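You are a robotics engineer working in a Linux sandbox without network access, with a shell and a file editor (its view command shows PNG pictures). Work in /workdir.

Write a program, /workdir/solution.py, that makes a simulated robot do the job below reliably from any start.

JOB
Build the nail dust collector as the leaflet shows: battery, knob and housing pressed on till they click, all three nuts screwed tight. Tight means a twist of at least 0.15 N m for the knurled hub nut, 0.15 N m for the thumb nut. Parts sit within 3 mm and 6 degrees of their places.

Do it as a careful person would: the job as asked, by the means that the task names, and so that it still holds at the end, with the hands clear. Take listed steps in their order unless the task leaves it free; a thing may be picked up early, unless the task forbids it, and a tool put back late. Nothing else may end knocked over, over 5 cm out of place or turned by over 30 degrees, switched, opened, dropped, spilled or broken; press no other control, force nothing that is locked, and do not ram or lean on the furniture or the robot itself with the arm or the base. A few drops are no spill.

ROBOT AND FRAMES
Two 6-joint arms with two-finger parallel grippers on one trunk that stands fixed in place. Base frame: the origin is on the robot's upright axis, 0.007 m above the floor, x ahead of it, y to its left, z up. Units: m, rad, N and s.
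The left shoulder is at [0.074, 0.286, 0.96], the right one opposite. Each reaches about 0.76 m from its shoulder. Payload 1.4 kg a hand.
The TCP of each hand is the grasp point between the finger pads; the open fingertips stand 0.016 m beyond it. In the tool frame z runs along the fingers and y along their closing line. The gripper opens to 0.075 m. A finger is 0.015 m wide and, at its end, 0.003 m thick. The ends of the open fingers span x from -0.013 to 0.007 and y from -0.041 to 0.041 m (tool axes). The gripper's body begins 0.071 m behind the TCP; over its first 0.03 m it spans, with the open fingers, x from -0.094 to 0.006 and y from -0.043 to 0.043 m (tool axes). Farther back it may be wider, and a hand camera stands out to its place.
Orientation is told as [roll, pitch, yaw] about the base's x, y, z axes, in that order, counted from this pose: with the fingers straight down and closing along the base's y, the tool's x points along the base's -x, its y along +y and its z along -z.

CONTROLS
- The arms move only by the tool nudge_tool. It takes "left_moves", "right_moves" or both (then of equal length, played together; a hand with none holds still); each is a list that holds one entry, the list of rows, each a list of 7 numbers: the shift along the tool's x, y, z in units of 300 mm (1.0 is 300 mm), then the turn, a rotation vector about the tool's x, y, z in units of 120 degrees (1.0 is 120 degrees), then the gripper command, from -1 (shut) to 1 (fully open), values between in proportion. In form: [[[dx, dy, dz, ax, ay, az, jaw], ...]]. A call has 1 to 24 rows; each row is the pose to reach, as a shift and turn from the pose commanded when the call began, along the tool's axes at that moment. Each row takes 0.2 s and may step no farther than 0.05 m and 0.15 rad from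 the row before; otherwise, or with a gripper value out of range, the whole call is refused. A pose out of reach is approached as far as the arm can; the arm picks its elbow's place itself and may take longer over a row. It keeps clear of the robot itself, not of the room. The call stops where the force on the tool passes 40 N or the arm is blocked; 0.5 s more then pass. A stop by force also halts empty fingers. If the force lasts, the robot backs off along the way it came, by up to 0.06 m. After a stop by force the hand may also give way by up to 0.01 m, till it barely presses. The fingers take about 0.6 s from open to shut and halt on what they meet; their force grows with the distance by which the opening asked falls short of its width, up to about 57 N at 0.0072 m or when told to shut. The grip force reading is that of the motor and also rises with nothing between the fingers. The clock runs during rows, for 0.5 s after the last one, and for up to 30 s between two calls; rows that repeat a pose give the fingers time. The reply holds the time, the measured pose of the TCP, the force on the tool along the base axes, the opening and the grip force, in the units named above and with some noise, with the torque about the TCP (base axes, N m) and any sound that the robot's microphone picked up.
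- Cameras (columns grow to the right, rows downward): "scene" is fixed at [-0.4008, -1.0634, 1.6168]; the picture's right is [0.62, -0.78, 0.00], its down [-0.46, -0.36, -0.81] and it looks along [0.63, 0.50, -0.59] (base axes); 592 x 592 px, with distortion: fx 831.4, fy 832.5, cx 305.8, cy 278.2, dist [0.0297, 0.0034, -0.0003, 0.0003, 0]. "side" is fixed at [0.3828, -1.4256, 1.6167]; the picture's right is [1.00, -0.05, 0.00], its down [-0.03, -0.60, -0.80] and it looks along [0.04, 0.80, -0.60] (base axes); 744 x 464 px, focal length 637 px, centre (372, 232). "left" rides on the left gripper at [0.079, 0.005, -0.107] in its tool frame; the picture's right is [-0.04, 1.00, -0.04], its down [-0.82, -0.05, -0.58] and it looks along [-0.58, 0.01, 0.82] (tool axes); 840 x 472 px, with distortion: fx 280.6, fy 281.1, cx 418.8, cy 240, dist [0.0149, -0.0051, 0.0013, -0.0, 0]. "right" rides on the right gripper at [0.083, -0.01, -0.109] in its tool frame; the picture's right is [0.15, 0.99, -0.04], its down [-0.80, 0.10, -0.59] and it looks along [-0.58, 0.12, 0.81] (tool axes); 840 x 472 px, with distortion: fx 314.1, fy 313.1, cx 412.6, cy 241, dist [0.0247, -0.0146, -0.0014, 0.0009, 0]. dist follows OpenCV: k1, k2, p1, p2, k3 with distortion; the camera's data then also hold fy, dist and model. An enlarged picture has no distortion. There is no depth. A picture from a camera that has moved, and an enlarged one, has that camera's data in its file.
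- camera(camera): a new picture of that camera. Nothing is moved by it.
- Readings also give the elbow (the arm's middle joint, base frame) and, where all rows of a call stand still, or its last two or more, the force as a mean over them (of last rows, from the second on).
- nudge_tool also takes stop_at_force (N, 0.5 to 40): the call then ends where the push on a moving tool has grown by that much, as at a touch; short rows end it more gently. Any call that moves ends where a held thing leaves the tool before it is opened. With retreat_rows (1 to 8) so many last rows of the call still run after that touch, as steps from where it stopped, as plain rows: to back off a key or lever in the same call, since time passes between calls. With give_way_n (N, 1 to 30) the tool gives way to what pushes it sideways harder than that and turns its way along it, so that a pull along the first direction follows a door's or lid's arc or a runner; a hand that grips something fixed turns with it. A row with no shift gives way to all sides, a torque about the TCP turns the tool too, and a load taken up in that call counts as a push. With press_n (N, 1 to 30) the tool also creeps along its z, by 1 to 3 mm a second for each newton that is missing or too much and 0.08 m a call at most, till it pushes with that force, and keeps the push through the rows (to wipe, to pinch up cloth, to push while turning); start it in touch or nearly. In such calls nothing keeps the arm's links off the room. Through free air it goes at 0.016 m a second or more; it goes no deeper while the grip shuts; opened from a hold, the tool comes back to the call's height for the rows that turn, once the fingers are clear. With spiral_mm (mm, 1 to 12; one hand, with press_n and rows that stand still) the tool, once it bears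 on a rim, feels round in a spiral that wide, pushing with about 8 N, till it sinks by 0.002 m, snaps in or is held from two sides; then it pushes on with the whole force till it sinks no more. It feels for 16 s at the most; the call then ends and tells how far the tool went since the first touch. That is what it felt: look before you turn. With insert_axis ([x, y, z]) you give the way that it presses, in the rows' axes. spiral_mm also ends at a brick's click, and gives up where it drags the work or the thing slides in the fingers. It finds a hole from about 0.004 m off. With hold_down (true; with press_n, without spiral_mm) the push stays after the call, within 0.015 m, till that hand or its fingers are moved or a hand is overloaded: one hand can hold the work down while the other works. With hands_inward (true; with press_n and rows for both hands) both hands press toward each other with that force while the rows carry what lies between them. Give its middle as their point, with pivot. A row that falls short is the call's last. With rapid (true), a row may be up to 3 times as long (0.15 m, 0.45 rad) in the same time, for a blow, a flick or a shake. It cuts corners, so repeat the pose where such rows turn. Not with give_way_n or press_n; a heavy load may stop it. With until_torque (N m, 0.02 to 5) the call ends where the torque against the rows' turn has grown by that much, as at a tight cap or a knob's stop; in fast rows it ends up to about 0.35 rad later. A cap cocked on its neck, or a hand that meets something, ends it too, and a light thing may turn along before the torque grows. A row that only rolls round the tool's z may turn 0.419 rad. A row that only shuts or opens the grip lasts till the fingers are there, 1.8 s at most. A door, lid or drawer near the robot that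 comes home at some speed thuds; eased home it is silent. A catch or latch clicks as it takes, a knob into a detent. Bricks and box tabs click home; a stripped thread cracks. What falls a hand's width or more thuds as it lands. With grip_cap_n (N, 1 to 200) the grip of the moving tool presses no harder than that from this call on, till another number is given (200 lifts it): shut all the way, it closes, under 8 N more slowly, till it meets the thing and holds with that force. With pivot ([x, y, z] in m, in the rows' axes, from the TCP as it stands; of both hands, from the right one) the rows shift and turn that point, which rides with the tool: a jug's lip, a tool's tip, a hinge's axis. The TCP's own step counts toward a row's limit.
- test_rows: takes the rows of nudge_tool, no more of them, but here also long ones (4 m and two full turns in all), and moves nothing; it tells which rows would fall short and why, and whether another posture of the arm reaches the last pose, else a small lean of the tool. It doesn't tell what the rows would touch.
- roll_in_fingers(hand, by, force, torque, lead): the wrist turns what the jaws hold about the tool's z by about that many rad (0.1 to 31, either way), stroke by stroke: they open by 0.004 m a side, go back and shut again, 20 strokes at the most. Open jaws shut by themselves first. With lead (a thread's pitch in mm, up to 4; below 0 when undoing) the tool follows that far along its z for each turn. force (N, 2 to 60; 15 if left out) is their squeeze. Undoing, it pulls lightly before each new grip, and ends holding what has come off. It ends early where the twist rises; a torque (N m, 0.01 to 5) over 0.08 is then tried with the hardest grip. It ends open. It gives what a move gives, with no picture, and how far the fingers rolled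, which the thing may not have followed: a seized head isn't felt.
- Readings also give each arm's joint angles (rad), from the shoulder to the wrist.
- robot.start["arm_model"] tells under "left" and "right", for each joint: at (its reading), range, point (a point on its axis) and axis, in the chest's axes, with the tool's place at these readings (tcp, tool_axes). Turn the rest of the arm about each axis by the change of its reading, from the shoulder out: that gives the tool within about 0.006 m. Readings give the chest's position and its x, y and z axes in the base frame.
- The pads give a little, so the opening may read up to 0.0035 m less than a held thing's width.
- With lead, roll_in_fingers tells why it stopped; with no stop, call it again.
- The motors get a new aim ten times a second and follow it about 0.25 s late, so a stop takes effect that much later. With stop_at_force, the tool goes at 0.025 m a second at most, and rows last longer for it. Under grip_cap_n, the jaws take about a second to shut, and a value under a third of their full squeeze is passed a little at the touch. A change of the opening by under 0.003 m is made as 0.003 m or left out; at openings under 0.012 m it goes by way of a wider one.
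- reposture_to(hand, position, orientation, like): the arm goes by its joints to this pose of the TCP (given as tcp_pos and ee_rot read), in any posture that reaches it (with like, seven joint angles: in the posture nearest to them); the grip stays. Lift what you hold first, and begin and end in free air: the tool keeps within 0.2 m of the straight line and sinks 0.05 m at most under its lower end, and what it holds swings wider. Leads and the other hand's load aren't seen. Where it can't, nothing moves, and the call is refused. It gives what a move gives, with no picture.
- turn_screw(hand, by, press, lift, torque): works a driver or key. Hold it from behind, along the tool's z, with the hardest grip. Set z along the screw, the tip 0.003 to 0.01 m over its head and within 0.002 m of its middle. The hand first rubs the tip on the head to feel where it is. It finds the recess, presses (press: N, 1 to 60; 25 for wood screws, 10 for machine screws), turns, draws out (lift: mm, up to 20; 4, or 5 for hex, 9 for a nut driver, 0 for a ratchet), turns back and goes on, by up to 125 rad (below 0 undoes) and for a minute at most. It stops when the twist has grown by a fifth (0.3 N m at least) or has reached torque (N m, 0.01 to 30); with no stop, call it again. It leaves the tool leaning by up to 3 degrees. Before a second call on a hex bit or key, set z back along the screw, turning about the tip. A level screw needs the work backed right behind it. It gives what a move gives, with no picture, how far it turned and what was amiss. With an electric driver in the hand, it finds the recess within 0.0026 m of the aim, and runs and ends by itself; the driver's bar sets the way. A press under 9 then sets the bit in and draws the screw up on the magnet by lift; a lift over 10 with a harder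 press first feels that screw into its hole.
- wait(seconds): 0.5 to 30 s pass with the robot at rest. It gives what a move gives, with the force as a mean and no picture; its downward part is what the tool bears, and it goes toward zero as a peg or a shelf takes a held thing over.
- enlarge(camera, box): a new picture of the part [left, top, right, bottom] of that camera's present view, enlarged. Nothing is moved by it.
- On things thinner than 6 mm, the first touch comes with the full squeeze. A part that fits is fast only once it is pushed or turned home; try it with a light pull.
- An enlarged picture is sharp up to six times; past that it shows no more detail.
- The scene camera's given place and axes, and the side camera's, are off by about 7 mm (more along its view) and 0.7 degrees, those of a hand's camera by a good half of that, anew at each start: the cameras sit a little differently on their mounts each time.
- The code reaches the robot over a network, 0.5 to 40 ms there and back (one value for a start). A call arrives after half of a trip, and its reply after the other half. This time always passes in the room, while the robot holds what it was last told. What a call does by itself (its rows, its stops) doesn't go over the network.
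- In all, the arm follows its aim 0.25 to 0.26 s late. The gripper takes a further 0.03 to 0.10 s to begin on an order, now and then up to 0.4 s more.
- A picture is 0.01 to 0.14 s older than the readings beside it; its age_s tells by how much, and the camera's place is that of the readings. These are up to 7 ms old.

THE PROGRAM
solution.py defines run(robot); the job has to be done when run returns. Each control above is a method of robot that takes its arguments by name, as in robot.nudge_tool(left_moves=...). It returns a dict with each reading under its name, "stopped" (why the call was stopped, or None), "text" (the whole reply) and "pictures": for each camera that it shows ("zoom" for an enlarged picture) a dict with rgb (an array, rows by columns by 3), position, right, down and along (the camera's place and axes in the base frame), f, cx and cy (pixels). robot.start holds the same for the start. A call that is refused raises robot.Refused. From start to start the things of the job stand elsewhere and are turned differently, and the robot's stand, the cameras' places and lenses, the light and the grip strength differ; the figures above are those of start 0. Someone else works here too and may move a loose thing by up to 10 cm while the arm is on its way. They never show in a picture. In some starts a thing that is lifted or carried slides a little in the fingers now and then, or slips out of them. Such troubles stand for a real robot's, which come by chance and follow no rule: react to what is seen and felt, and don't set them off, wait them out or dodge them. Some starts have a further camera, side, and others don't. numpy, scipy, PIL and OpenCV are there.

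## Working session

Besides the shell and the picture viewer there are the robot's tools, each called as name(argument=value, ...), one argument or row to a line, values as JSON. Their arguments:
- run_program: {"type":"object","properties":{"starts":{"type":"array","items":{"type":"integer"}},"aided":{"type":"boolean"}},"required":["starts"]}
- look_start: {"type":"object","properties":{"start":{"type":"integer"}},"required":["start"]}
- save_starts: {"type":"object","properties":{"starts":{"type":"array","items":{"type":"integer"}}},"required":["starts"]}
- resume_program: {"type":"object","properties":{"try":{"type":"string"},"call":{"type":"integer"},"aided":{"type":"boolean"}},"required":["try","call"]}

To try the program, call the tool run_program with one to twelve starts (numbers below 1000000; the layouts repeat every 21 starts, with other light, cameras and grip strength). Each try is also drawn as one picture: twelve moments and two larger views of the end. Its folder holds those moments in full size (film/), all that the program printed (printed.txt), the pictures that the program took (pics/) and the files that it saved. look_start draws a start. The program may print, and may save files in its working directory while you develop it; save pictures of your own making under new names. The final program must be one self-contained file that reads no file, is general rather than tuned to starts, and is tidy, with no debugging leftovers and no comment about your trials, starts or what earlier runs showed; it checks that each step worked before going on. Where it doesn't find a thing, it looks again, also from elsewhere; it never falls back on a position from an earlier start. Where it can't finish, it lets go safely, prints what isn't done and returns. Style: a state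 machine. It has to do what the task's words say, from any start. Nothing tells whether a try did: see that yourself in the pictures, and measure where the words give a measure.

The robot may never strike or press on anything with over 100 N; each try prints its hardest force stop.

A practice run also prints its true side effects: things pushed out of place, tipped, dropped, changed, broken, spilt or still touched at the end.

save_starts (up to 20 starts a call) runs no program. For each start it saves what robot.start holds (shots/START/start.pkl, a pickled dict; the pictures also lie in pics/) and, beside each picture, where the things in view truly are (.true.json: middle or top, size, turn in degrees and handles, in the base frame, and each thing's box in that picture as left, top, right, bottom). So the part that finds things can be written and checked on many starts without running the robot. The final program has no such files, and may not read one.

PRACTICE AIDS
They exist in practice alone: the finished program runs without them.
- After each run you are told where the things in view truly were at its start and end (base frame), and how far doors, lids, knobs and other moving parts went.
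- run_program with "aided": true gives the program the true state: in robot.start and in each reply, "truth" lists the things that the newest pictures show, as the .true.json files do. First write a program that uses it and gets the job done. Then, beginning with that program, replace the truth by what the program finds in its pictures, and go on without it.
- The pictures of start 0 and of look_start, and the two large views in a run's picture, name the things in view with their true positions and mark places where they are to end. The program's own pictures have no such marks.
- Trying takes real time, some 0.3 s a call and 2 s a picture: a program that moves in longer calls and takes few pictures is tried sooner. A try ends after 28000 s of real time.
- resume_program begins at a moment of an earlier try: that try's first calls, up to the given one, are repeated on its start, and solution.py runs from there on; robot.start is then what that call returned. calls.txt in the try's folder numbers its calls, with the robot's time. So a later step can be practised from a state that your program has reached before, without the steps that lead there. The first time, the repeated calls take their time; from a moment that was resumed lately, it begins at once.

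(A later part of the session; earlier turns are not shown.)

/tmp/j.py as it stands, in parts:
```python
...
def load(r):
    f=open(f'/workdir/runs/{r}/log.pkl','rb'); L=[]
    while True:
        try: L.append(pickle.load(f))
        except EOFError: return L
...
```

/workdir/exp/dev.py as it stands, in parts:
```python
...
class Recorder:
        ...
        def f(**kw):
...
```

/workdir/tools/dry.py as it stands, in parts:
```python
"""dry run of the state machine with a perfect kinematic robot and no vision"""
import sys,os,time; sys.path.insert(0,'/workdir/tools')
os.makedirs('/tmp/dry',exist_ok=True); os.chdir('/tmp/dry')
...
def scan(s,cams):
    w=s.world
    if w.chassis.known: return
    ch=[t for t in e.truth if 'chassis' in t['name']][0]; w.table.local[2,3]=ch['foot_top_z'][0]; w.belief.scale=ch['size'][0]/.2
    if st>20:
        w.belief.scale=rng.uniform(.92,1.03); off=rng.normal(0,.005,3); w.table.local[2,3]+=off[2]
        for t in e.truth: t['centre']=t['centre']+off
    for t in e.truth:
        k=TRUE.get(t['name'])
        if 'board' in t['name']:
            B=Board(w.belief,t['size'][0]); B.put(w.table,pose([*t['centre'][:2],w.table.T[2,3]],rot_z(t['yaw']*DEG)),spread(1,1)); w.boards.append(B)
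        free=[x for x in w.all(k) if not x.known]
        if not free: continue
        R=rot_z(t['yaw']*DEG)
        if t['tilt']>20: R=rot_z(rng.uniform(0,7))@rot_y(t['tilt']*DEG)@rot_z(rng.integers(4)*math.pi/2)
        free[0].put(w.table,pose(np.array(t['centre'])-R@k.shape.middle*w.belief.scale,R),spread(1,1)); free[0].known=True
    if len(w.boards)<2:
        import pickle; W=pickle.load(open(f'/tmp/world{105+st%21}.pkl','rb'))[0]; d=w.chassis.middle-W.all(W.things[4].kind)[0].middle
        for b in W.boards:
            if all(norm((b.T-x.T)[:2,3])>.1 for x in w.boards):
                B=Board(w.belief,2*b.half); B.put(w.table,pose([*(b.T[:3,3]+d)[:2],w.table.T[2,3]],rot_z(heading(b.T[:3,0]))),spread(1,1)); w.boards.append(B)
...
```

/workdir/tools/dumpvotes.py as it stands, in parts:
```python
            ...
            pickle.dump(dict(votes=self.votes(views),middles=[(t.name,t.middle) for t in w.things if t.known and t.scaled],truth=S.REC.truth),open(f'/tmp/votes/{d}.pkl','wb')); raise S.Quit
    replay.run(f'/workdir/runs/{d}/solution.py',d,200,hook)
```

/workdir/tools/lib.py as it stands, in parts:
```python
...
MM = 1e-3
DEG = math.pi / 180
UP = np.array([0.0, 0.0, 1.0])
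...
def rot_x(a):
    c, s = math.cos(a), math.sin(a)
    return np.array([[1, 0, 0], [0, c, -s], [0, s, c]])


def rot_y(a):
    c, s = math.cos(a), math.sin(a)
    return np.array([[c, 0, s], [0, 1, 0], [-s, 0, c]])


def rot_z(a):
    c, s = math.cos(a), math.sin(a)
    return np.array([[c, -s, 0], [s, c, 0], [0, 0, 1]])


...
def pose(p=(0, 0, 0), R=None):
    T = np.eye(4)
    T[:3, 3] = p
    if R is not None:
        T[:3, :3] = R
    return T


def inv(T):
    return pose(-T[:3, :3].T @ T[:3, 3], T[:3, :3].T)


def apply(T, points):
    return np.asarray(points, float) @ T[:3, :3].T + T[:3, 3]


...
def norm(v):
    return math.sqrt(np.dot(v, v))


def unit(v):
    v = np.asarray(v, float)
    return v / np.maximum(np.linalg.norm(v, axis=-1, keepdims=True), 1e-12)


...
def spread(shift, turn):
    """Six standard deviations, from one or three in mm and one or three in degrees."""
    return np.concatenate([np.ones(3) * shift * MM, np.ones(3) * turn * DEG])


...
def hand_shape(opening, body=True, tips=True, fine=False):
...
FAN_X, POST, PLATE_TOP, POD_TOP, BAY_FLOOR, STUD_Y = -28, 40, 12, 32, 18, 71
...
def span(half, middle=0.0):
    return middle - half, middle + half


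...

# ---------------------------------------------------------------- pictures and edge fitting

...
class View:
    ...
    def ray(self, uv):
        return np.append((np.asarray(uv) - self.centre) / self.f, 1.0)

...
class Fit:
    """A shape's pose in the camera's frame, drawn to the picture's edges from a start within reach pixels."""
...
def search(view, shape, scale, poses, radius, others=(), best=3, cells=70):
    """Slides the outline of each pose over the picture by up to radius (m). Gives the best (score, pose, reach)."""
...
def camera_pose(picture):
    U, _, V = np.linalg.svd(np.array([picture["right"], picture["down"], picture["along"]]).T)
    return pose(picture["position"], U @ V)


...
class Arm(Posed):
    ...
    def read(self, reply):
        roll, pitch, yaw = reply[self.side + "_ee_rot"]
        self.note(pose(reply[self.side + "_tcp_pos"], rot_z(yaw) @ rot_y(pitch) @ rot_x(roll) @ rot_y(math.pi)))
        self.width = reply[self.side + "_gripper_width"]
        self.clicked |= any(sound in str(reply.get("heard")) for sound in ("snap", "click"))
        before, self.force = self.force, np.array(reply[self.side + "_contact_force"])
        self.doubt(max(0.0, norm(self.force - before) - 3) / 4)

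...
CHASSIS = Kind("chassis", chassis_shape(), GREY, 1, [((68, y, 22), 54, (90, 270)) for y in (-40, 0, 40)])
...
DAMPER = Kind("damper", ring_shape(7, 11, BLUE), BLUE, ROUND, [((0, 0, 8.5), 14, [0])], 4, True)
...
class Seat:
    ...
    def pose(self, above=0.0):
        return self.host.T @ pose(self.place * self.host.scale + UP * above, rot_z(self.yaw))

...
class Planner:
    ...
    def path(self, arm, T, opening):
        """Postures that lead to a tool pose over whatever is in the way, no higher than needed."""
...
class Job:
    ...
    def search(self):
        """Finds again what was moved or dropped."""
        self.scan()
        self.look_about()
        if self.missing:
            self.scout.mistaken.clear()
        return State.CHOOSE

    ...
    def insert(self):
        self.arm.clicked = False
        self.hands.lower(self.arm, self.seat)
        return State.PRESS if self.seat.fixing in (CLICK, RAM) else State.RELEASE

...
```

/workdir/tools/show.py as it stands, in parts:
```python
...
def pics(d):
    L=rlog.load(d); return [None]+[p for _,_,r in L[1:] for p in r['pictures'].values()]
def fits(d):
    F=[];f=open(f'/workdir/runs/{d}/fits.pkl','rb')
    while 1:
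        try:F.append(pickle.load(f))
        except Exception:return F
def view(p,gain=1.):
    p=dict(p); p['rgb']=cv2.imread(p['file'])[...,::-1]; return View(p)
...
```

```bash
cd /workdir && cat > /tmp/de.py <<'EOF'
import sys,glob,re; sys.path.insert(0,'/workdir/tools')
from lib import *; import rlog
np.set_printoptions(precision=1,suppress=True,linewidth=200)
ALL=[]
for d in sorted(glob.glob('/workdir/runs/0*_start*')):
    if d<'/workdir/runs/'+sys.argv[1]: continue
    try: lines=open(d+'/my.txt').read().split('\n')
    except: continue
    if not any('insert damper' in l for l in lines): continue
    L=rlog.load(d); truth={}; ch=None; last=None
    for n,(name,kw,rep) in enumerate(L):
        T=rep.get('truth') or []
        for t in T:
            if 'chassis' in t['name']: ch=t
        if T: last=T
        truth[n]=(last,ch)
    cur=None
    for l in lines:
        m=re.search(r'scale ([\d.]+)',l)
        if m: sc=float(m[1])
        m=re.search(r'STATE carry damper damper (\w+) cost ([\d.]+) seat r [\d.]+ tilt (\d+)',l)
        if m: side,tilt=m[1],int(m[3])
        if 'STATE' in l:
            if cur and len(cur)>=2:
                e=np.mean([c[0] for c in cur],0); ray=cur[-1][1]
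                h=unit(ray*(1,1,0)); lat=np.cross(UP,h); upv=np.cross(ray,lat)
                print(d[14:17],d[23:],n0,side[0],'t%2d'%tilt,'scale %.3f/%.3f'%(sc,tsc),'post',cur[-1][2],'e',e,'ray %.1f lat %.1f up %.1f'%(e@ray,e@lat,e@upv),'ang %.0f'%(math.acos(-ray[2])/DEG),'pass' if 'release' in l and not caught else 'CATCH')
                ALL.append([e@ray,e@lat,e@upv,(sc/tsc-1)*100,tilt,not('release' in l and not caught)])
            cur=[] if 'insert damper' in l else None; caught=False
            if cur is not None: n0=l.split()[0][1:]
        if cur is not None and '    fit [' in l:
            n=int(l.split()[0][1:]); v=np.array([float(x) for x in l.split('fit [')[1].split(']')[0].split()]); F=float(l.split('F [')[1].split(']')[0].split()[2])
            if F>2.8: caught=True
            if caught or v[2]/sc<19 or v[2]>30: continue
            T,ch=truth[n]
            if not T or not ch: continue
            tsc=ch['size'][0]/.2; C=pose([*ch['centre'][:2],ch['foot_top_z'][0]],rot_z(ch['yaw']*DEG))
            for t in T:
                if 'damper' in t['name']:
                    p=apply(inv(C),np.array(t['centre']))
                    ds=[p-np.array((FAN_X+x,y,PLATE_TOP+5.5))*MM*tsc for x in span(POST) for y in span(POST)]
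                    k=int(np.argmin([norm(x[:2]) for x in ds])); dd=ds[k]
                    if norm(dd[:2])<.01 and dd[2]>0.012:
                        pic=list(L[n][2]['pictures'].values())[0]
                        cur.append((v[:3]-C[:3,:3]@dd*1e3,unit(np.array(t['centre'])-pic['position']),k))
A=np.array(ALL); print(A.mean(0),A.std(0)); np.set_printoptions(precision=2); print(np.corrcoef(A.T))
EOF
python /tmp/de.py 019
```

```text
019 128 52 r t 8 scale 0.952/0.950 post 0 e [ 0.   0.3 -0.9] ray 0.7 lat 0.3 up -0.5 ang 45 pass
019 128 80 r t15 scale 0.950/0.950 post 1 e [ 0.6  0.2 -0.3] ray 0.7 lat -0.1 up 0.1 ang 51 pass
019 128 106 r t 8 scale 0.950/0.950 post 2 e [ 0.  -0.1 -1.6] ray 1.1 lat -0.1 up -1.1 ang 45 pass
019 128 134 r t14 scale 0.950/0.950 post 3 e [ 0.8 -0.1 -1.1] ray 1.3 lat -0.2 up -0.3 ang 49 CATCH
019 130 70 r t 7 scale 0.927/0.925 post 0 e [ 0.4  1.3 -1.7] ray 2.0 lat 0.9 up -0.3 ang 40 pass
019 130 96 r t15 scale 0.927/0.925 post 1 e [ 1.1  0.6 -0.7] ray 1.4 lat 0.0 up 0.3 ang 48 pass
019 130 124 r t 8 scale 0.927/0.925 post 2 e [ 0.5  0.4 -1.5] ray 1.5 lat 0.3 up -0.6 ang 41 CATCH
019 130 177 r t 7 scale 0.927/0.925 post 3 e [ 0.7  0.6 -1.9] ray 2.1 lat 0.2 up -0.6 ang 40 pass
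019 132 52 r t14 scale 0.937/0.930 post 0 e [-1.7 -1.7  1.3] ray -2.6 lat -0.5 up -0.6 ang 48 CATCH
019 132 116 r t28 scale 0.936/0.930 post 1 e [ 1.3  0.6 -0.9] ray 1.7 lat 0.1 up -0.1 ang 60 pass
019 132 145 r t28 scale 0.935/0.930 post 2 e [ 1.7  0.1 -1. ] ray 1.9 lat -0.5 up -0.1 ang 60 CATCH
019 132 169 r t20 scale 0.935/0.930 post 3 e [ 1.5  0.5 -1.7] ray 2.3 lat -0.1 up -0.5 ang 55 pass
019 139 53 r t 7 scale 1.020/1.025 post 0 e [ 1.5 -0.5 -1.4] ray 1.8 lat -1.1 up -0.0 ang 42 CATCH
019 139 97 r t14 scale 1.023/1.025 post 1 e [ 2.2 -0.5 -1.9] ray 2.7 lat -1.3 up -0.2 ang 47 CATCH
019 139 130 r t 7 scale 1.022/1.025 post 2 e [ 0.7 -0.2 -1.7] ray 1.7 lat -0.3 up -0.6 ang 41 pass
019 139 156 r t 7 scale 1.023/1.025 post 3 e [ 1.7 -0.3 -2.1] ray 2.7 lat -0.5 up -0.3 ang 44 CATCH
020 127 231 r t 8 scale 0.957/0.955 post 0 e [ 0.6  0.1 -2.2] ray 2.0 lat -0.1 up -1.1 ang 44 pass
020 127 255 r t27 scale 0.957/0.955 post 1 e [ 1.4 -0.1 -0.7] ray 1.5 lat -0.5 up -0.1 ang 62 pass
020 127 285 l t35 scale 0.956/0.955 post 2 e [ 0.9 -3.1 -2.9] ray 3.9 lat -0.9 up -1.6 ang 71 CATCH
020 127 330 l t34 scale 0.956/0.955 post 2 e [ 1.8 -2.9 -3.1] ray 4.3 lat 0.1 up -1.7 ang 69 pass
020 127 463 r t14 scale 0.955/0.955 post 2 e [ 0.3 -0.7 -1.3] ray 1.2 lat -0.7 up -0.7 ang 53 pass
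020 127 557 r t15 scale 0.956/0.955 post 3 e [ 3.1 -1.1 -3.8] ray 4.9 lat -0.3 up -0.7 ang 49 CATCH
020 127 626 r t14 scale 0.956/0.955 post 3 e [ 1.8 -1.  -2.1] ray 2.8 lat -0.6 up -0.5 ang 53 pass
020 140 213 r t27 scale 1.009/1.015 post 0 e [-0.3 -0.5 -2.5] ray 0.8 lat -0.4 up -2.4 ang 61 pass
020 140 244 r t21 scale 1.009/1.015 post 1 e [ 1.1  0.5 -3.4] ray 3.0 lat 0.0 up -2.1 ang 55 pass
020 140 298 r t14 scale 1.009/1.015 post 2 e [ 0.8 -0.6 -4.7] ray 3.8 lat -0.3 up -3.0 ang 50 pass
020 140 353 r t13 scale 1.009/1.015 post 3 e [ 1.1 -0.3 -4.5] ray 3.8 lat 0.1 up -2.7 ang 49 pass
021 149 167 r t 7 scale 0.958/0.950 post 0 e [ 0.7  0.8 -1.6] ray 1.8 lat 0.5 up -0.4 ang 46 pass
021 149 197 r t13 scale 0.957/0.950 post 1 e [ 1.1  0.3 -1. ] ray 1.6 lat -0.2 up -0.1 ang 51 pass
021 149 231 r t 8 scale 0.956/0.950 post 2 e [ 0.5  0.2 -1.5] ray 1.5 lat 0.0 up -0.7 ang 47 pass
021 149 257 r t13 scale 0.955/0.950 post 3 e [ 1.3 -0.7 -1.9] ray 2.4 lat -0.2 up -0.6 ang 52 CATCH
021 150 193 l t14 scale 0.943/0.945 post 0 e [ 0.2 -0.8 -1.5] ray 1.4 lat -0.6 up -0.8 ang 51 pass
021 150 223 l t26 scale 0.946/0.945 post 1 e [ 0.2 -0.  -1.6] ray 0.9 lat 0.1 up -1.3 ang 60 pass
021 150 259 l t20 scale 0.947/0.945 post 2 e [ 0.3 -1.4 -2. ] ray 2.2 lat -0.7 up -0.8 ang 53 pass
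021 154 223 r t 7 scale 0.929/0.925 post 0 e [-0.1 -0.2 -1.5] ray 0.9 lat -0.1 up -1.1 ang 44 pass
021 154 318 r t14 scale 0.928/0.925 post 2 e [ 1.4 -0.1 -2.1] ray 2.4 lat -0.5 up -0.7 ang 49 pass
021 155 173 r t 7 scale 1.011/1.015 post 0 e [-0.1 -0.1 -1.1] ray 0.7 lat -0.1 up -0.8 ang 43 pass
021 155 199 r t 8 scale 1.011/1.015 post 1 e [ 0.9  0.  -1. ] ray 1.3 lat 0.0 up -0.0 ang 44 pass
021 155 235 r t 7 scale 1.011/1.015 post 2 e [ 0.1 -0.7 -1.3] ray 1.0 lat -0.7 up -0.8 ang 42 pass
021 155 261 r t 8 scale 1.013/1.015 post 3 e [ 1.1 -0.6 -1.6] ray 2.0 lat -0.0 up -0.2 ang 44 pass
021 156 175 l t20 scale 0.930/0.930 post 0 e [ 2.5 -2.  -3. ] ray 4.3 lat 0.3 up -0.6 ang 55 CATCH
021 156 270 r t13 scale 0.931/0.930 post 0 e [ 1.   0.1 -2. ] ray 2.0 lat -0.5 up -0.9 ang 47 CATCH
021 156 317 r t27 scale 0.931/0.930 post 1 e [ 1.1 -0.  -0.6] ray 1.1 lat -0.6 up -0.0 ang 59 pass
021 156 347 l t27 scale 0.930/0.930 post 2 e [ 3.5 -3.9 -3.7] ray 6.3 lat -0.2 up -0.7 ang 62 CATCH
021 156 404 r t14 scale 0.929/0.930 post 2 e [ 2.1  0.9 -2.4] ray 3.3 lat -0.3 up -0.3 ang 48 CATCH
021 156 427 r t 9 scale 0.930/0.930 post 2 e [-0.4  2.2 -4.3] ray 4.8 lat 0.1 up -0.8 ang 36 CATCH
021 156 557 r t13 scale 0.930/0.930 post 2 e [ 1.8  1.4 -2.6] ray 3.4 lat 0.2 up -0.4 ang 47 CATCH
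021 156 673 r t12 scale 0.930/0.930 post 2 e [ 3.3  2.1 -4.4] ray 5.9 lat -0.2 up -0.4 ang 45 CATCH
021 158 200 r t 7 scale 0.988/0.990 post 0 e [ 0.8  0.8 -1. ] ray 1.4 lat 0.1 up 0.2 ang 42 pass
021 158 231 l t20 scale 0.988/0.990 post 1 e [ 1.6 -0.6 -0.5] ray 1.5 lat 0.8 up 0.5 ang 56 pass
021 158 263 l t26 scale 0.988/0.990 post 2 e [ 1.1 -1.3 -2.6] ray 2.7 lat -0.0 up -1.5 ang 63 pass
021 158 334 r t 5 scale 0.988/0.990 post 3 e [ 2.6 -0.5 -3.1] ray 3.9 lat -0.3 up -0.9 ang 54 CATCH
021 158 383 r t14 scale 0.987/0.990 post 3 e [ 0.3 -0.2 -1.4] ray 1.2 lat -0.2 up -0.9 ang 49 pass
021 161 152 r t27 scale 1.012/1.015 post 0 e [ 0.9  1.  -1.5] ray 1.9 lat 0.5 up -0.7 ang 61 pass
021 161 186 r t34 scale 1.012/1.015 post 1 e [ 2.   0.8 -1.3] ray 2.5 lat -0.1 up -0.3 ang 65 CATCH
021 161 221 r t32 scale 1.012/1.015 post 1 e [ 3.7  1.3 -2.2] ray 4.5 lat -0.5 up -0.2 ang 63 CATCH
021 161 287 r t27 scale 1.012/1.015 post 1 e [ 2.2  0.4 -1.9] ray 2.7 lat -0.6 up -0.7 ang 62 CATCH
021 161 340 r t35 scale 1.012/1.015 post 1 e [ 1.1  0.7 -0.7] ray 1.5 lat 0.1 up -0.2 ang 68 pass
021 161 400 r t15 scale 1.012/1.015 post 2 e [ 1.7 -0.5 -1.5] ray 1.9 lat -1.3 up -0.2 ang 47 pass
021 161 461 r t27 scale 1.013/1.015 post 3 e [ 1.9 -0.8 -1.4] ray 2.4 lat -0.1 up -0.2 ang 61 pass
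021 162 162 l t 7 scale 0.970/0.970 post 0 e [ 0.7 -0.4 -2. ] ray 2.0 lat -0.1 up -0.8 ang 42 pass
021 162 196 l t21 scale 0.970/0.970 post 1 e [ 0.7 -0.9 -1.9] ray 1.9 lat -0.5 up -0.9 ang 55 pass
021 164 188 r t14 scale 0.948/0.950 post 0 e [ 0.4  0.4 -0.9] ray 1.0 lat 0.2 up -0.4 ang 49 CATCH
021 164 255 r t20 scale 0.949/0.950 post 1 e [ 1.6 -0.1 -0.2] ray 1.3 lat -0.7 up 0.6 ang 55 pass
021 164 314 r t 7 scale 0.948/0.950 post 2 e [ 0.9  0.3 -2.1] ray 2.2 lat -0.1 up -0.7 ang 43 CATCH
021 164 366 r t14 scale 0.947/0.950 post 3 e [ 1.5 -0.8 -1. ] ray 1.9 lat -0.6 up 0.3 ang 50 pass
021 167 153 r t 7 scale 1.005/1.005 post 0 e [ 1.5  0.3 -1.7] ray 2.3 lat -0.2 up 0.0 ang 41 pass
021 167 208 r t21 scale 1.005/1.005 post 1 e [ 2.1 -0.2 -1. ] ray 2.1 lat -0.9 up 0.3 ang 54 pass
021 167 259 r t 7 scale 1.005/1.005 post 2 e [ 1.7  0.4 -2. ] ray 2.7 lat -0.1 up -0.1 ang 42 CATCH
021 167 373 r t 9 scale 1.006/1.005 post 2 e [ 2.6  0.  -3. ] ray 4.0 lat -0.2 up -0.0 ang 42 CATCH
021 167 494 r t20 scale 1.006/1.005 post 3 e [ 1.8 -0.9 -1.1] ray 2.2 lat -0.5 up 0.3 ang 53 pass
[ 2.2 -0.2 -0.6 -0.  15.9  0.4] [1.4 0.4 0.7 0.3 8.4 0.5]
[[ 1.    0.01 -0.2  -0.19  0.16  0.4 ]
 [ 0.01  1.   -0.06  0.15 -0.12 -0.15]
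 [-0.2  -0.06  1.    0.26 -0.09  0.09]
 [-0.19  0.15  0.26  1.   -0.06  0.01]
 [ 0.16 -0.12 -0.09 -0.06  1.   -0.  ]
 [ 0.4  -0.15  0.09  0.01 -0.    1.  ]]
```

```bash
cd /workdir && python - <<'EOF'
import re
s=open('/tmp/de.py').read()
s=s.replace("        m=re.search(r'scale ([\\d.]+)',l)\n","""        if 'STATE grasp' in l: drift=np.zeros(6); nfit=0; held=False; pre=[]
        if 'mv' in l and ' w ' in l and 'drift' in dir():
            if float(l.split(' w ')[1].split()[0])<15: held=True
        if 'sight' in l and 'damper ok' in l and 'drift' in dir() and not (cur is not None and caught):
            v=np.array([float(x) for x in l.split('su ')[1].split('[')[1].split(']')[0].split()])
            if held: drift+=v; nfit+=1
            else: pre.append(v[:3]@(-.58,0,.81))
        m=re.search(r'scale ([\\d.]+)',l)
""")
s=s.replace("'e',e,","'drift %.1f n%d'%(drift[:3]@(-.58,0,.81),nfit),np.array(pre),")
s=s.replace("tilt,not(","tilt,drift[:3]@(-.58,0,.81),cur[-1][2],not(")
open('/tmp/de2.py','w').write(s)
EOF
python /tmp/de2.py 020 | cut -c1-130
```

```text
020 127 231 r t 8 scale 0.957/0.955 post 0 drift 0.1 n2 [0.1] ray 2.0 lat -0.1 up -1.1 ang 44 pass
020 127 255 r t27 scale 0.957/0.955 post 1 drift 0.2 n1 [-0.2] ray 1.5 lat -0.5 up -0.1 ang 62 pass
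020 127 285 l t35 scale 0.956/0.955 post 2 drift 1.0 n2 [0.3] ray 3.9 lat -0.9 up -1.6 ang 71 CATCH
020 127 330 l t34 scale 0.956/0.955 post 2 drift -0.1 n4 [-0.3] ray 4.3 lat 0.1 up -1.7 ang 69 pass
020 127 463 r t14 scale 0.955/0.955 post 2 drift 0.6 n4 [-0.2] ray 1.2 lat -0.7 up -0.7 ang 53 pass
020 127 557 r t15 scale 0.956/0.955 post 3 drift 0.9 n5 [0.9] ray 4.9 lat -0.3 up -0.7 ang 49 CATCH
020 127 626 r t14 scale 0.956/0.955 post 3 drift 0.7 n5 [0.1] ray 2.8 lat -0.6 up -0.5 ang 53 pass
020 140 213 r t27 scale 1.009/1.015 post 0 drift 0.4 n1 [-0.7] ray 0.8 lat -0.4 up -2.4 ang 61 pass
020 140 244 r t21 scale 1.009/1.015 post 1 drift 0.3 n1 [-0.8] ray 3.0 lat 0.0 up -2.1 ang 55 pass
020 140 298 r t14 scale 1.009/1.015 post 2 drift 0.3 n4 [-0.6] ray 3.8 lat -0.3 up -3.0 ang 50 pass
020 140 353 r t13 scale 1.009/1.015 post 3 drift 0.9 n5 [-0.] ray 3.8 lat 0.1 up -2.7 ang 49 pass
021 149 167 r t 7 scale 0.958/0.950 post 0 drift 1.0 n8 [-0.] ray 1.8 lat 0.5 up -0.4 ang 46 pass
021 149 197 r t13 scale 0.957/0.950 post 1 drift 0.5 n7 [-0.3] ray 1.6 lat -0.2 up -0.1 ang 51 pass
021 149 231 r t 8 scale 0.956/0.950 post 2 drift 0.4 n6 [0.1] ray 1.5 lat 0.0 up -0.7 ang 47 pass
021 149 257 r t13 scale 0.955/0.950 post 3 drift 0.3 n6 [-0.4] ray 2.4 lat -0.2 up -0.6 ang 52 CATCH
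021 150 193 l t14 scale 0.943/0.945 post 0 drift 0.9 n8 [0.3] ray 1.4 lat -0.6 up -0.8 ang 51 pass
021 150 223 l t26 scale 0.946/0.945 post 1 drift 0.1 n1 [0.5] ray 0.9 lat 0.1 up -1.3 ang 60 pass
021 150 259 l t20 scale 0.947/0.945 post 2 drift 0.2 n1 [-0.3] ray 2.2 lat -0.7 up -0.8 ang 53 pass
021 154 223 r t 7 scale 0.929/0.925 post 0 drift 0.0 n2 [0.4] ray 0.9 lat -0.1 up -1.1 ang 44 pass
021 154 318 r t14 scale 0.928/0.925 post 2 drift 0.4 n3 [-1.] ray 2.4 lat -0.5 up -0.7 ang 49 pass
021 155 173 r t 7 scale 1.011/1.015 post 0 drift -0.2 n4 [0.2] ray 0.7 lat -0.1 up -0.8 ang 43 pass
021 155 199 r t 8 scale 1.011/1.015 post 1 drift 0.6 n6 [0.1] ray 1.3 lat 0.0 up -0.0 ang 44 pass
021 155 235 r t 7 scale 1.011/1.015 post 2 drift -0.0 n1 [0.6] ray 1.0 lat -0.7 up -0.8 ang 42 pass
021 155 261 r t 8 scale 1.013/1.015 post 3 drift 0.2 n2 [-0.2] ray 2.0 lat -0.0 up -0.2 ang 44 pass
021 156 175 l t20 scale 0.930/0.930 post 0 drift 0.5 n1 [-0.7] ray 4.3 lat 0.3 up -0.6 ang 55 CATCH
021 156 270 r t13 scale 0.931/0.930 post 0 drift 0.5 n6 [-0.1] ray 2.0 lat -0.5 up -0.9 ang 47 CATCH
021 156 317 r t27 scale 0.931/0.930 post 1 drift 0.2 n1 [-0.6] ray 1.1 lat -0.6 up -0.0 ang 59 pass
021 156 347 l t27 scale 0.930/0.930 post 2 drift -0.1 n2 [0.1] ray 6.3 lat -0.2 up -0.7 ang 62 CATCH
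021 156 404 r t14 scale 0.929/0.930 post 2 drift 0.8 n5 [-0.2] ray 3.3 lat -0.3 up -0.3 ang 48 CATCH
021 156 427 r t 9 scale 0.930/0.930 post 2 drift 1.3 n7 [-0.2] ray 4.8 lat 0.1 up -0.8 ang 36 CATCH
021 156 557 r t13 scale 0.930/0.930 post 2 drift 0.8 n7 [-0.3] ray 3.4 lat 0.2 up -0.4 ang 47 CATCH
021 156 673 r t12 scale 0.930/0.930 post 2 drift 0.8 n7 [-0.3] ray 5.9 lat -0.2 up -0.4 ang 45 CATCH
021 158 200 r t 7 scale 0.988/0.990 post 0 drift 0.4 n5 [0.2] ray 1.4 lat 0.1 up 0.2 ang 42 pass
021 158 231 l t20 scale 0.988/0.990 post 1 drift 0.0 n1 [-0.7] ray 1.5 lat 0.8 up 0.5 ang 56 pass
021 158 263 l t26 scale 0.988/0.990 post 2 drift -0.8 n2 [0.6] ray 2.7 lat -0.0 up -1.5 ang 63 pass
021 158 334 r t 5 scale 0.988/0.990 post 3 drift 1.3 n3 [-0.3] ray 3.9 lat -0.3 up -0.9 ang 54 CATCH
021 158 383 r t14 scale 0.987/0.990 post 3 drift -0.1 n4 [0.2] ray 1.2 lat -0.2 up -0.9 ang 49 pass
021 161 152 r t27 scale 1.012/1.015 post 0 drift 0.2 n1 [-0.3] ray 1.9 lat 0.5 up -0.7 ang 61 pass
021 161 186 r t34 scale 1.012/1.015 post 1 drift 0.8 n2 [-0.7] ray 2.5 lat -0.1 up -0.3 ang 65 CATCH
021 161 221 r t32 scale 1.012/1.015 post 1 drift 0.5 n5 [-0.7] ray 4.5 lat -0.5 up -0.2 ang 63 CATCH
021 161 287 r t27 scale 1.012/1.015 post 1 drift 0.1 n3 [-0.8] ray 2.7 lat -0.6 up -0.7 ang 62 CATCH
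021 161 340 r t35 scale 1.012/1.015 post 1 drift 0.1 n1 [-0.1] ray 1.5 lat 0.1 up -0.2 ang 68 pass
021 161 400 r t15 scale 1.012/1.015 post 2 drift 2.3 n7 [1.1] ray 1.9 lat -1.3 up -0.2 ang 47 pass
021 161 461 r t27 scale 1.013/1.015 post 3 drift -0.1 n1 [-0.5] ray 2.4 lat -0.1 up -0.2 ang 61 pass
021 162 162 l t 7 scale 0.970/0.970 post 0 drift 0.2 n4 [0.4] ray 2.0 lat -0.1 up -0.8 ang 42 pass
021 162 196 l t21 scale 0.970/0.970 post 1 drift 0.6 n4 [0.] ray 1.9 lat -0.5 up -0.9 ang 55 pass
021 164 188 r t14 scale 0.948/0.950 post 0 drift 0.3 n2 [0.3] ray 1.0 lat 0.2 up -0.4 ang 49 CATCH
021 164 255 r t20 scale 0.949/0.950 post 1 drift 0.2 n1 [-0.3] ray 1.3 lat -0.7 up 0.6 ang 55 pass
021 164 314 r t 7 scale 0.948/0.950 post 2 drift -0.3 n2 [0.3] ray 2.2 lat -0.1 up -0.7 ang 43 CATCH
021 164 366 r t14 scale 0.947/0.950 post 3 drift 0.7 n6 [-0.3] ray 1.9 lat -0.6 up 0.3 ang 50 pass
021 167 153 r t 7 scale 1.005/1.005 post 0 drift 0.3 n4 [0.6] ray 2.3 lat -0.2 up 0.0 ang 41 pass
021 167 208 r t21 scale 1.005/1.005 post 1 drift 0.4 n1 [-0.2] ray 2.1 lat -0.9 up 0.3 ang 54 pass
021 167 259 r t 7 scale 1.005/1.005 post 2 drift 0.9 n5 [0.4] ray 2.7 lat -0.1 up -0.1 ang 42 CATCH
021 167 373 r t 9 scale 1.006/1.005 post 2 drift 0.9 n5 [0.4] ray 4.0 lat -0.2 up -0.0 ang 42 CATCH
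021 167 494 r t20 scale 1.006/1.005 post 3 drift 0.5 n1 [0.2] ray 2.2 lat -0.5 up 0.3 ang 53 pass
[ 2.5 -0.2 -0.6 -0.1 16.8  0.4  1.5  0.3] [1.3 0.4 0.7 0.3 8.6 0.5 1.  0.5]
[[ 1.    0.05 -0.19 -0.02  0.14  0.26  0.38  0.61]
 [ 0.05  1.   -0.05  0.04 -0.12 -0.28 -0.24  0.04]
 [-0.19 -0.05  1.    0.27 -0.1   0.11 -0.04  0.08]
 [-0.02  0.04  0.27  1.   -0.17  0.07 -0.04  0.04]
 [ 0.14 -0.12 -0.1  -0.17  1.   -0.22 -0.03  0.01]
 [ 0.26 -0.28  0.11  0.07 -0.22  1.    0.16  0.28]
 [ 0.38 -0.24 -0.04 -0.04 -0.03  0.16  1.    0.14]
 [ 0.61  0.04  0.08  0.04  0.01  0.28  0.14  1.  ]]
```

```bash
cd /workdir && cat tools/crop.py; cat src/22_hand.py; sed -n 1,60p src/30_vision.py; sed -n 55,102p src/40_belief.py
```

```text
"""crop.py run kind half_px cols width pics…: crops round the thing, raw above and overlay below"""
from show import *
d,kind,half,cols,width=sys.argv[1],sys.argv[2],*map(int,sys.argv[3:6]); P=pics(d); F=fits(d); ims=[]
for a in sys.argv[6:]:
    if '_' in a: d=a; P=pics(d); F=fits(d); continue
    n=int(a.rstrip('r')); v=view(P[n]); im=cv2.imread(P[n]['file']); mine={f[1]:f for f in F if f[0]==n}
    f=mine[kind]; c=v.project(apply(f[3],KIND[kind].shape.middle*f[2])); z=width/(2*half)
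    M=np.array([[z,0,width/2-z*c[0]],[0,z,width/2-z*c[1]]]); im=cv2.warpAffine(im,M,(width,width),flags=cv2.INTER_CUBIC)
    im=(255*(im/255.)**.7).astype('uint8')
    if a[-1]!='r':
        for k,name,sc,T,score,ok,*_ in mine.values():
            for u in Outline(v,KIND[name].shape,sc,T,(),2000 if KIND[name].shape.extent>.03 else 90).uv: cv2.circle(im,tuple(((M@[*u,1])*16).astype(int).tolist()),20,(0,255,255) if name==kind else (0,0,255),-1,cv2.LINE_AA,4)
    cv2.putText(im,a,(5,25),0,.8,(0,0,255),2); ims.append(im)
mont(ims,cols,'/tmp/m.png',width)


# ---------------------------------------------------------------- the hand, in mm in the tool frame

# Sections of a finger: z, front x, back x, and its inner and outer face counted from the opening.
FINGER = [(16.2, 6.3, -2.6, 0.6, 1.9), (14.7, 7.0, -5.5, 0.0, 2.8), (-10.5, 6.5, -27.7, 0.6, 7.6),
          (-16.5, 6.9, -33.0, 1.1, 9.5), (-47.2, 6.9, -66.0, 3.5, 22.4), (-53.6, 8.3, -87.7, 2.7, 23.7)]
PINCH = np.array([0.0, 0.0, 10 * MM])
FULL_OPENING = 0.075


@functools.lru_cache(maxsize=None)
def hand_shape(opening, body=True, tips=True, fine=False):
    s = Shape(1.0, creases=False)
    for k in (-1, 1):
        rings = [[(x, k * (opening / 2 + y), z) for x, y in ((f, i), (f, o), (b, i + 0.6 * (o - i)), (b, i))]
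                 for z, f, b, i, o in FINGER[0 if tips else 3:]]
        for j, (low, high) in enumerate(zip(rings[1:], rings)):
            s.spacing = (1.2 if j else 0.25) if fine else 12
            s.prism(low, high, BLACK, edges="z" if j else "zt")
    if body:
        s.spacing = 30
        s.box((-94, 8), (-62, 62), (-101, -60), BLACK)
        s.box((-78, -10), (-34, 34), (-200, -101), BLACK)
        s.box((-10, 80), (-8, 8), (-125, -100), BLACK, edges="x")
        s.box((-16, 16), (-20, 20), (-16, 16), BLACK, place=pose((81, 0, -108), rot_y(-35 * DEG)))
    return s.done()


# ---------------------------------------------------------------- pictures and edge fitting

def ramp(x, low, high):
    return np.clip((x - low) / (high - low), 0, 1)


def likeness(rgb, material):
    """How well colours suit a material (0 to 1), and a value that falls where the material ends."""
    r, g, b = np.moveaxis(np.log(rgb + 12), -1, 0)
    light = (r + g + b) / 3
    tint = np.maximum(np.abs(r - g), np.abs(b - g) * 0.8)
    if material == BLUE:
        value = b - (r + g) / 2
        return ramp(value, 0.3, 0.55) * ramp(b - g, 0.15, 0.3), value
    if material == PINK:
        return ramp(r - g, 0.1, 0.22) * ramp(b - g + 0.25 * (r - g), -0.05, 0.05), r - g + 0.5 * (b - g)
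    if material == GREEN:
        return ramp(g - r, 0.14, 0.3) * ramp(g - b, -0.14, -0.03), g - r + 0.3 * (g - b)
    if material == BRASS:
        return ramp(r - b, 0.3, 0.6), r - b
    if material == BLACK:
        return ramp(-light, -4.75, -4.25) * ramp(-tint, -0.4, -0.25), -light
    if material == SLATE:
        return ramp(-tint, -0.35, -0.2) * ramp(b - r, -0.35, -0.15), b - r - light
    if material == GREY:
        return ramp(-tint, -0.3, -0.17) * ramp(light, 3.9, 4.4) * ramp(b - r, -0.35, -0.2), None
    if material == WHITE:
        return ramp(-tint, -0.3, -0.17) * ramp(light, 4.0, 4.6), light
    if material == PAPER:
        return ramp(-tint, -0.22, -0.12) * ramp(light, 4.5, 4.9), None
    return np.ones_like(light), (-light if material == HOLE else None)


def contrast(inside, outside):
    step = inside - outside
    grey = step.mean(-1, keepdims=True)
    return np.sqrt(grey[..., 0] ** 2 + np.sum((step - grey) ** 2, -1))


def edge_response(inside, outside, material, step):
    """How much two colours look like the inside and the outside of an edge of that material (0 to 1)."""
    strength = (step / (3.0 + 0.02 * (inside + outside).mean(-1))) ** 2
    suits, value = likeness(inside, material)
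    response = strength / (strength + 2) * (0.25 + 0.75 * suits)
    if value is not None:
        response *= 0.15 + 0.85 * ramp(value - likeness(outside, material)[1], -0.02, 0.04)
    return response


class View:
    """An undistorted picture."""

    def __init__(self, picture):
        self.rgb = picture["rgb"].astype(np.float32)
        self.f = picture["f"]
        self.centre = np.array([picture["cx"], picture["cy"]]) - 0.5
        self.size = np.array(self.rgb.shape[1::-1])
        self.blurred = {}
        self.states = belief.enlist(self, sigmas)

    @property
    def T(self):
        return self.parent.T @ self.local if self.parent else self.local

    def correct(self, change):
        self.local = nudged(self.local, change)

    def jacobian(self):
        J, R = np.zeros((6, Belief.SIZE)), np.eye(3)
        if self.parent:
            R = self.parent.T[:3, :3]
            J = lever(R @ self.local[:3, 3]) @ self.parent.jacobian()
        J[:, self.states] = twice(R)
        return J

    def attach(self, parent):
        H, P = self.jacobian_from(parent), self.belief.P
        self.local, self.parent = self.seen_from(parent), parent
        P[self.states] = H @ P
        P[:, self.states] = P @ H.T

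    def loosen(self, sigmas, about=None):
        """It may have moved by so much, along its parent's axes and about a point in its parent's frame."""
        L = np.eye(6) if about is None else lever(self.local[:3, 3] - about)
        self.belief.P[np.ix_(self.states, self.states)] += L @ np.diag(sigmas ** 2) @ L.T

    def put(self, parent, T, sigmas):
        self.parent, self.local = parent, inv(parent.T) @ T
        self.belief.P[self.states] = self.belief.P[:, self.states] = 0.0
        self.loosen(sigmas)

    def pin(self, local, sigmas):
        """Takes it as measured that the frame has this pose on its parent."""
        self.belief.update(self.jacobian_from(self.parent), np.diag(sigmas ** -2.0), lambda: gap(local, self.local))


def camera_pose(picture):
    U, _, V = np.linalg.svd(np.array([picture["right"], picture["down"], picture["along"]]).T)
    return pose(picture["position"], U @ V)


class Camera(Frame):
    def __init__(self, belief, name, picture, arm=None):
        self.name, self.whole = name, View(picture)
        self.given = inv(arm.reading) @ camera_pose(picture) if arm else camera_pose(picture)
        super().__init__(belief, arm, self.given, spread(5, 0.4) if arm else spread(9, 0.7))
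```

```bash
cd /workdir && cat tools/show.py | head -30; cat > /tmp/df.py <<'EOF'
import sys,glob,re; sys.path.insert(0,'/workdir/tools')
from show import *
np.set_printoptions(precision=1,suppress=True,linewidth=200)
def hand_in(p):
    side=p['cam']; r=p['read']; ro,pi,ya=r[side+'_ee_rot']
    H=pose(r[side+'_tcp_pos'],rot_z(ya)@rot_y(pi)@rot_x(ro)@rot_y(math.pi))
    return (hand_shape(round(r[side+'_gripper_width']/MM),False),1.0,inv(camera_pose(p))@H)
POSTS=[np.array((FAN_X+x,y,PLATE_TOP))*MM for x in span(POST) for y in span(POST)]
A=[]
for d in sorted(glob.glob('/workdir/runs/02[01]_start*')):
    name=d.split('/')[-1]; P=pics(name); F=fits(name); st=''
    for l in open(d+'/my.txt'):
        if 'STATE' in l: st=l; k0=0
        if ('release damper' in st or 'insert damper' in st) and '    fit [' in l:
            k0+=1
            if 'insert' in st and k0!=3: continue
            n=int(l.split()[1][1:]); mine={f[1]:f for f in F if f[0]==n}
            if 'chassis' not in mine or 'damper' not in mine: continue
            v=view(P[n]); sc=mine['chassis'][2]; C0=mine['chassis'][3]; D0=mine['damper'][3]; oc=[hand_in(P[n])]
            k=int(np.argmin([norm(apply(C0,p*sc)-D0[:3,3]) for p in POSTS])); ray=unit(D0[:3,3])
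            C=Fit(v,CHASSIS.shape,sc,C0,C0,np.diag(spread(8,4)**2),oc+[(DAMPER.shape,sc,D0)],10)
            dc=(apply(C0,POSTS[k]*sc)-apply(C.T,POSTS[k]*sc))@ray*1e3
            if 'insert' in st: ins=dc; continue
            D=Fit(v,DAMPER.shape,sc,D0,D0,np.diag(spread(20,.5)**2),oc,10)
            e=(D.T[:3,3]-apply(C.T,POSTS[k]*sc))*1e3
            print(name,n,P[n]['cam'][0],'post',k,'ch %.2f'%C.score,'belief-free ins %.1f rel %.1f'%(ins,dc),'damper %.2f ray %.1f'%(D.score,e@ray),'across',e-ray*(e@ray),'dist %.0f'%(norm(D0[:3,3])*1e3),'f %.0f'%v.f)
            A.append([ins,dc,e@ray])
A=np.array(A); print(np.median(A,0),A.std(0))
EOF
export OMP_NUM_THREADS=1; python /tmp/df.py
```

```text
"""show.py run cols width pic... ; pic numbers are the p-numbers of my.txt; suffix r = raw"""
import sys; sys.path.insert(0,'/workdir/tools')
from lib import *; import rlog,pickle,os; from mont import mont
def pics(d):
    L=rlog.load(d); return [None]+[p for _,_,r in L[1:] for p in r['pictures'].values()]
def fits(d):
    F=[];f=open(f'/workdir/runs/{d}/fits.pkl','rb')
    while 1:
        try:F.append(pickle.load(f))
        except Exception:return F
def view(p,gain=1.):
    p=dict(p); p['rgb']=cv2.imread(p['file'])[...,::-1]; return View(p)
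KIND={k.name:k for k in KIT}
def overlay(im,v,shape,sc,T,col,others=()):
    for u in Outline(v,shape,sc,T,others,500 if shape.extent>.03 else 70).uv: cv2.circle(im,tuple((u*16).astype(int).tolist()),14,col,-1,cv2.LINE_AA,4)
if __name__=='__main__':
    if os.path.exists('/tmp/m.png'): os.remove('/tmp/m.png')
    d=sys.argv[1]; P=pics(d); F=fits(d); ims=[]
    for a in sys.argv[4:]:
        if '_' in a: d=a; P=pics(d); F=fits(d); continue
        n=int(a.rstrip('r')); v=view(P[n]); im=cv2.imread(P[n]['file'])
        for k,name,sc,T,score,ok,*_ in F:
            if k==n and a[-1]!='r': overlay(im,v,KIND[name].shape,sc,T,(0,255,255) if ok else (0,0,255))
        cv2.putText(im,a,(5,25),0,.8,(0,0,255),2); ims.append(im)
    mont(ims,int(sys.argv[2]),'/tmp/m.png',int(sys.argv[3]))
020_start127 110 r post 0 ch 0.63 belief-free ins 0.0 rel 0.1 damper 0.70 ray 1.4 across [-0.  -0.5 -0.1] dist 170 f 792
020_start127 122 r post 1 ch 0.66 belief-free ins -0.0 rel 0.2 damper 0.66 ray 2.3 across [-0.1  0.1  0. ] dist 160 f 737
020_start127 204 r post 2 ch 0.54 belief-free ins 0.0 rel -0.0 damper 0.69 ray 2.1 across [0.5 0.1 0. ] dist 165 f 765
020_start127 262 r post 3 ch 0.54 belief-free ins -0.1 rel 0.0 damper 0.67 ray 2.1 across [0.1 0.1 0. ] dist 165 f 772
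020_start140 106 r post 0 ch 0.65 belief-free ins -1.5 rel 0.0 damper 0.65 ray 1.0 across [ 0.3 -0.4 -0.1] dist 168 f 776
020_start140 118 r post 1 ch 0.75 belief-free ins -0.3 rel -0.1 damper 0.70 ray 1.6 across [ 0.2 -0.1  0. ] dist 172 f 796
020_start140 137 r post 2 ch 0.47 belief-free ins 0.1 rel 1.8 damper 0.74 ray 4.0 across [-0.7 -0.4 -0.1] dist 174 f 805
020_start140 155 r post 3 ch 0.48 belief-free ins 0.1 rel 0.0 damper 0.74 ray 1.8 across [-0.1  0.2  0. ] dist 175 f 808
021_start149 95 r post 0 ch 0.69 belief-free ins 0.0 rel 0.0 damper 0.67 ray 1.4 across [ 0.2 -0.1 -0. ] dist 170 f 788
021_start149 110 r post 1 ch 0.72 belief-free ins 0.1 rel 0.0 damper 0.66 ray 1.7 across [-0.   0.4  0. ] dist 168 f 777
021_start149 121 r post 2 ch 0.46 belief-free ins -0.1 rel 0.1 damper 0.64 ray 2.2 across [-0.1  0.2  0. ] dist 170 f 785
021_start149 139 r post 3 ch 0.53 belief-free ins 0.2 rel -0.2 damper 0.67 ray 1.3 across [-0.1 -0.  -0. ] dist 168 f 777
021_start150 105 l post 0 ch 0.63 belief-free ins -0.1 rel -0.1 damper 0.65 ray 1.2 across [ 0.  -0.5 -0.1] dist 170 f 790
021_start150 120 l post 1 ch 0.68 belief-free ins -0.4 rel 0.4 damper 0.68 ray 1.5 across [-0.5 -0.9 -0.2] dist 163 f 768
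021_start150 135 l post 2 ch 0.60 belief-free ins 0.1 rel 0.0 damper 0.67 ray 2.3 across [-0.4 -0.9 -0.2] dist 167 f 773
021_start154 114 r post 0 ch 0.67 belief-free ins -0.0 rel 0.0 damper 0.67 ray 1.6 across [ 0.2 -0.1 -0. ] dist 180 f 834
021_start154 132 r post 1 ch 0.75 belief-free ins 0.1 rel 0.0 damper 0.73 ray 0.4 across [ 0.1 -0.2 -0.1] dist 178 f 822
021_start154 148 r post 2 ch 0.52 belief-free ins -0.0 rel -0.1 damper 0.70 ray 1.4 across [ 0.  -0.4 -0.1] dist 179 f 825
021_start154 166 r post 3 ch 0.48 belief-free ins 0.1 rel -0.0 damper 0.69 ray 1.9 across [0.2 0.1 0. ] dist 177 f 812
021_start155 88 r post 0 ch 0.71 belief-free ins 0.0 rel 0.0 damper 0.71 ray 0.8 across [ 0.1 -0.7 -0.1] dist 180 f 823
021_start155 100 r post 1 ch 0.76 belief-free ins 0.1 rel 0.0 damper 0.68 ray 1.1 across [0.1 0.4 0.1] dist 181 f 830
021_start155 111 r post 2 ch 0.52 belief-free ins 0.1 rel 0.5 damper 0.71 ray 3.0 across [-0.2  0.2  0. ] dist 181 f 830
021_start155 123 r post 3 ch 0.52 belief-free ins -0.3 rel 0.0 damper 0.69 ray 1.3 across [-0.2  0.2  0. ] dist 180 f 821
021_start156 143 r post 0 ch 0.57 belief-free ins 0.1 rel 0.7 damper 0.67 ray 2.2 across [-0.   0.2  0.1] dist 175 f 803
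021_start156 153 r post 1 ch 0.57 belief-free ins -0.0 rel -0.1 damper 0.66 ray 2.1 across [-0.2  0.1  0.1] dist 169 f 756
021_start158 99 r post 0 ch 0.69 belief-free ins -0.0 rel -0.0 damper 0.69 ray 0.2 across [ 0.2 -0.4 -0.1] dist 176 f 817
021_start158 113 l post 1 ch 0.74 belief-free ins -1.1 rel 0.1 damper 0.68 ray 1.9 across [ 0.1 -0.5 -0.1] dist 173 f 805
021_start158 133 l post 2 ch 0.53 belief-free ins -0.0 rel 0.1 damper 0.64 ray 3.0 across [-0.2 -0.7 -0.2] dist 171 f 791
021_start158 173 r post 3 ch 0.47 belief-free ins 0.1 rel 0.0 damper 0.69 ray 1.8 across [ 0.2 -0.1 -0. ] dist 175 f 804
021_start161 87 r post 0 ch 0.61 belief-free ins 0.1 rel 0.2 damper 0.64 ray 3.0 across [-0.1 -0.3 -0.1] dist 172 f 775
021_start161 164 r post 1 ch 0.60 belief-free ins 0.0 rel 0.1 damper 0.67 ray 3.1 across [ 0.5 -0.2 -0.1] dist 168 f 760
021_start161 183 r post 2 ch 0.46 belief-free ins -0.0 rel 0.2 damper 0.71 ray 3.1 across [-0.4 -0.4 -0.1] dist 180 f 820
021_start161 202 r post 3 ch 0.53 belief-free ins 0.2 rel 0.1 damper 0.66 ray 3.3 across [ 0.2 -0.5 -0.2] dist 172 f 775
021_start162 91 l post 0 ch 0.57 belief-free ins -0.5 rel 0.9 damper 0.76 ray 3.3 across [ 0.  -1.1 -0.2] dist 168 f 768
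021_start162 102 l post 1 ch 0.55 belief-free ins -0.0 rel 0.1 damper 0.73 ray 2.2 across [ 0.1 -0.4 -0.1] dist 163 f 736
021_start164 102 r post 0 ch 0.71 belief-free ins 0.1 rel 0.0 damper 0.72 ray 0.9 across [ 0.4 -0.6 -0.1] dist 170 f 798
021_start164 125 r post 1 ch 0.75 belief-free ins 0.0 rel -0.0 damper 0.67 ray 1.4 across [-0.1 -0.1 -0. ] dist 168 f 787
021_start164 144 r post 2 ch 0.60 belief-free ins -0.0 rel -0.0 damper 0.71 ray 0.9 across [-0.1 -0.2 -0. ] dist 173 f 807
021_start164 162 r post 3 ch 0.48 belief-free ins 0.9 rel -0.4 damper 0.70 ray 1.9 across [-0.2  0.1  0. ] dist 170 f 793
021_start167 87 r post 0 ch 0.66 belief-free ins 0.0 rel 0.0 damper 0.67 ray 1.5 across [-0.1 -0.3 -0. ] dist 180 f 832
021_start167 106 r post 1 ch 0.67 belief-free ins 0.1 rel 0.1 damper 0.65 ray 1.4 across [-0.1 -0.2 -0. ] dist 175 f 822
021_start167 200 r post 2 ch 0.48 belief-free ins 0.0 rel 0.6 damper 0.65 ray 2.5 across [-0.2 -0.2 -0. ] dist 182 f 848
021_start167 224 r post 3 ch 0.55 belief-free ins -0.0 rel 0.1 damper 0.66 ray 2.5 across [0.1 0.1 0. ] dist 177 f 820
[0.  0.  1.8] [0.3 0.3 0.8]
```

```bash
cd /workdir && python tools/show.py 021_start149 2 840 121 121r 95 95r && sed -n 1,75p src/20_shape.py
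```

```text
# ---------------------------------------------------------------- shapes made of convex solids

BLACK, SLATE, GREY, WHITE, STEEL, BLUE, PINK, GREEN, BRASS, PAPER, HOLE, CREASE = range(12)


class Shape:
    """Convex solids with sample points on their edges. It is described in mm and kept in m."""

    def __init__(self, spacing, creases=True):
        self.spacing, self.creases = spacing, creases
        self.solids, self.samples = [], []

    def _edge(self, a, b, n1, n2, radius, material, side=0, owner=None):
        count = max(1, int(norm(b - a) / self.spacing + 0.37))
        owner = len(self.solids) if owner is None else owner
        for t in (np.arange(count) + 0.5) / count:
            self.samples.append([*(a + (b - a) * t), *unit(b - a), *n1, *n2, radius, side, material, owner])

    @staticmethod
    def _faces(low, high):
        """Outward normals of the sides, the bottom and the top between two rings, and a point of each."""
        sides = np.cross(np.roll(low + high, -1, 0) - low - high, np.roll(high - low, -1, 0) + high - low)
        normals = unit(np.vstack([sides] + [np.cross(r[1] - r[0], r[2] - r[1]) for r in (low, high)]))
        points = np.vstack([(np.roll(low + high, -1, 0) + low + high) / 4, low.mean(0), high.mean(0)])
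        normals *= np.sign(np.sum(normals * (points - (low + high).mean(0) / 2), 1))[:, None]
        return normals, points

    def _solid(self, low, high, material, grow=0.0):
        normals, points = self._faces(low, high)
        corners = np.vstack([low, high])
        corners = corners + grow * np.sign(corners - corners.mean(0))
        self.solids.append((normals, np.sum(normals * points, 1) + grow, material, corners))

    def prism(self, low, high, material, radius=0.0, edges="xyz"):
        """Edges: x and y name alternate edges of both rings, b and t the bottom and the top ring, z those between them."""
        low, high = np.array(low, float), np.array(high, float)
        n, _ = self._faces(low, high)
        count = len(low)
        for i in range(count):
            j = (i + 1) % count
            if "xy"[i % 2] in edges or "b" in edges:
                self._edge(low[i], low[j], n[i], n[-2], radius, material)
            if "xy"[i % 2] in edges or "t" in edges:
                self._edge(high[i], high[j], n[i], n[-1], radius, material)
            if "z" in edges:
                self._edge(low[j], high[j], n[i], n[j], radius, material)
        self._solid(low, high, material, radius)

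    def box(self, x, y, z, material, radius=0.0, edges="xyz", place=np.eye(4)):
        (x0, x1), (y0, y1), (z0, z1) = [(min(s) + radius, max(s) - radius) for s in (x, y, z)]
        rings = [apply(place, [(x0, y0, h), (x1, y0, h), (x1, y1, h), (x0, y1, h)]) for h in (z0, z1)]
        self.prism(*rings, material, radius, edges)

    def _rim(self, centre, radius, flat, outward, material, bevel=0.0, owner=None):
        count = max(12, int(2 * math.pi * radius / self.spacing + 0.37))
        for a in np.arange(count) * 2 * math.pi / count:
            R = rot_z(a)
            p = np.array(centre, float) + R[:, 0] * (radius - bevel) - UP * flat * bevel
            self._edge(p - R[:, 1] * 0.01, p + R[:, 1] * 0.01, UP * flat, R @ outward, bevel, material, owner=owner)

    def cylinder(self, x, y, z, radius, material, top_radius=None, edges="btz", bevel=0.0):
        """Edges: b names the bottom rim, t the top rim, z the sides."""
        top_radius = top_radius or radius
        outward = unit([z[1] - z[0], 0, radius - top_radius])
        if "b" in edges:
            self._rim((x, y, z[0]), radius, -1, outward, material, bevel)
        if "t" in edges:
            self._rim((x, y, z[1]), top_radius, 1, outward, material, bevel)
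        if "z" in edges:
            for side in (-1, 1):
                self._edge(np.array([x, y, z[0] + bevel]), np.array([x, y, z[1] - bevel]), UP, UP, radius, material, side)
        ring = np.array([rot_z(a)[:, 0] for a in np.arange(14) * math.pi / 7])
        self._solid(ring * radius + (x, y, z[0]), ring * top_radius + (x, y, z[1]), material)
```

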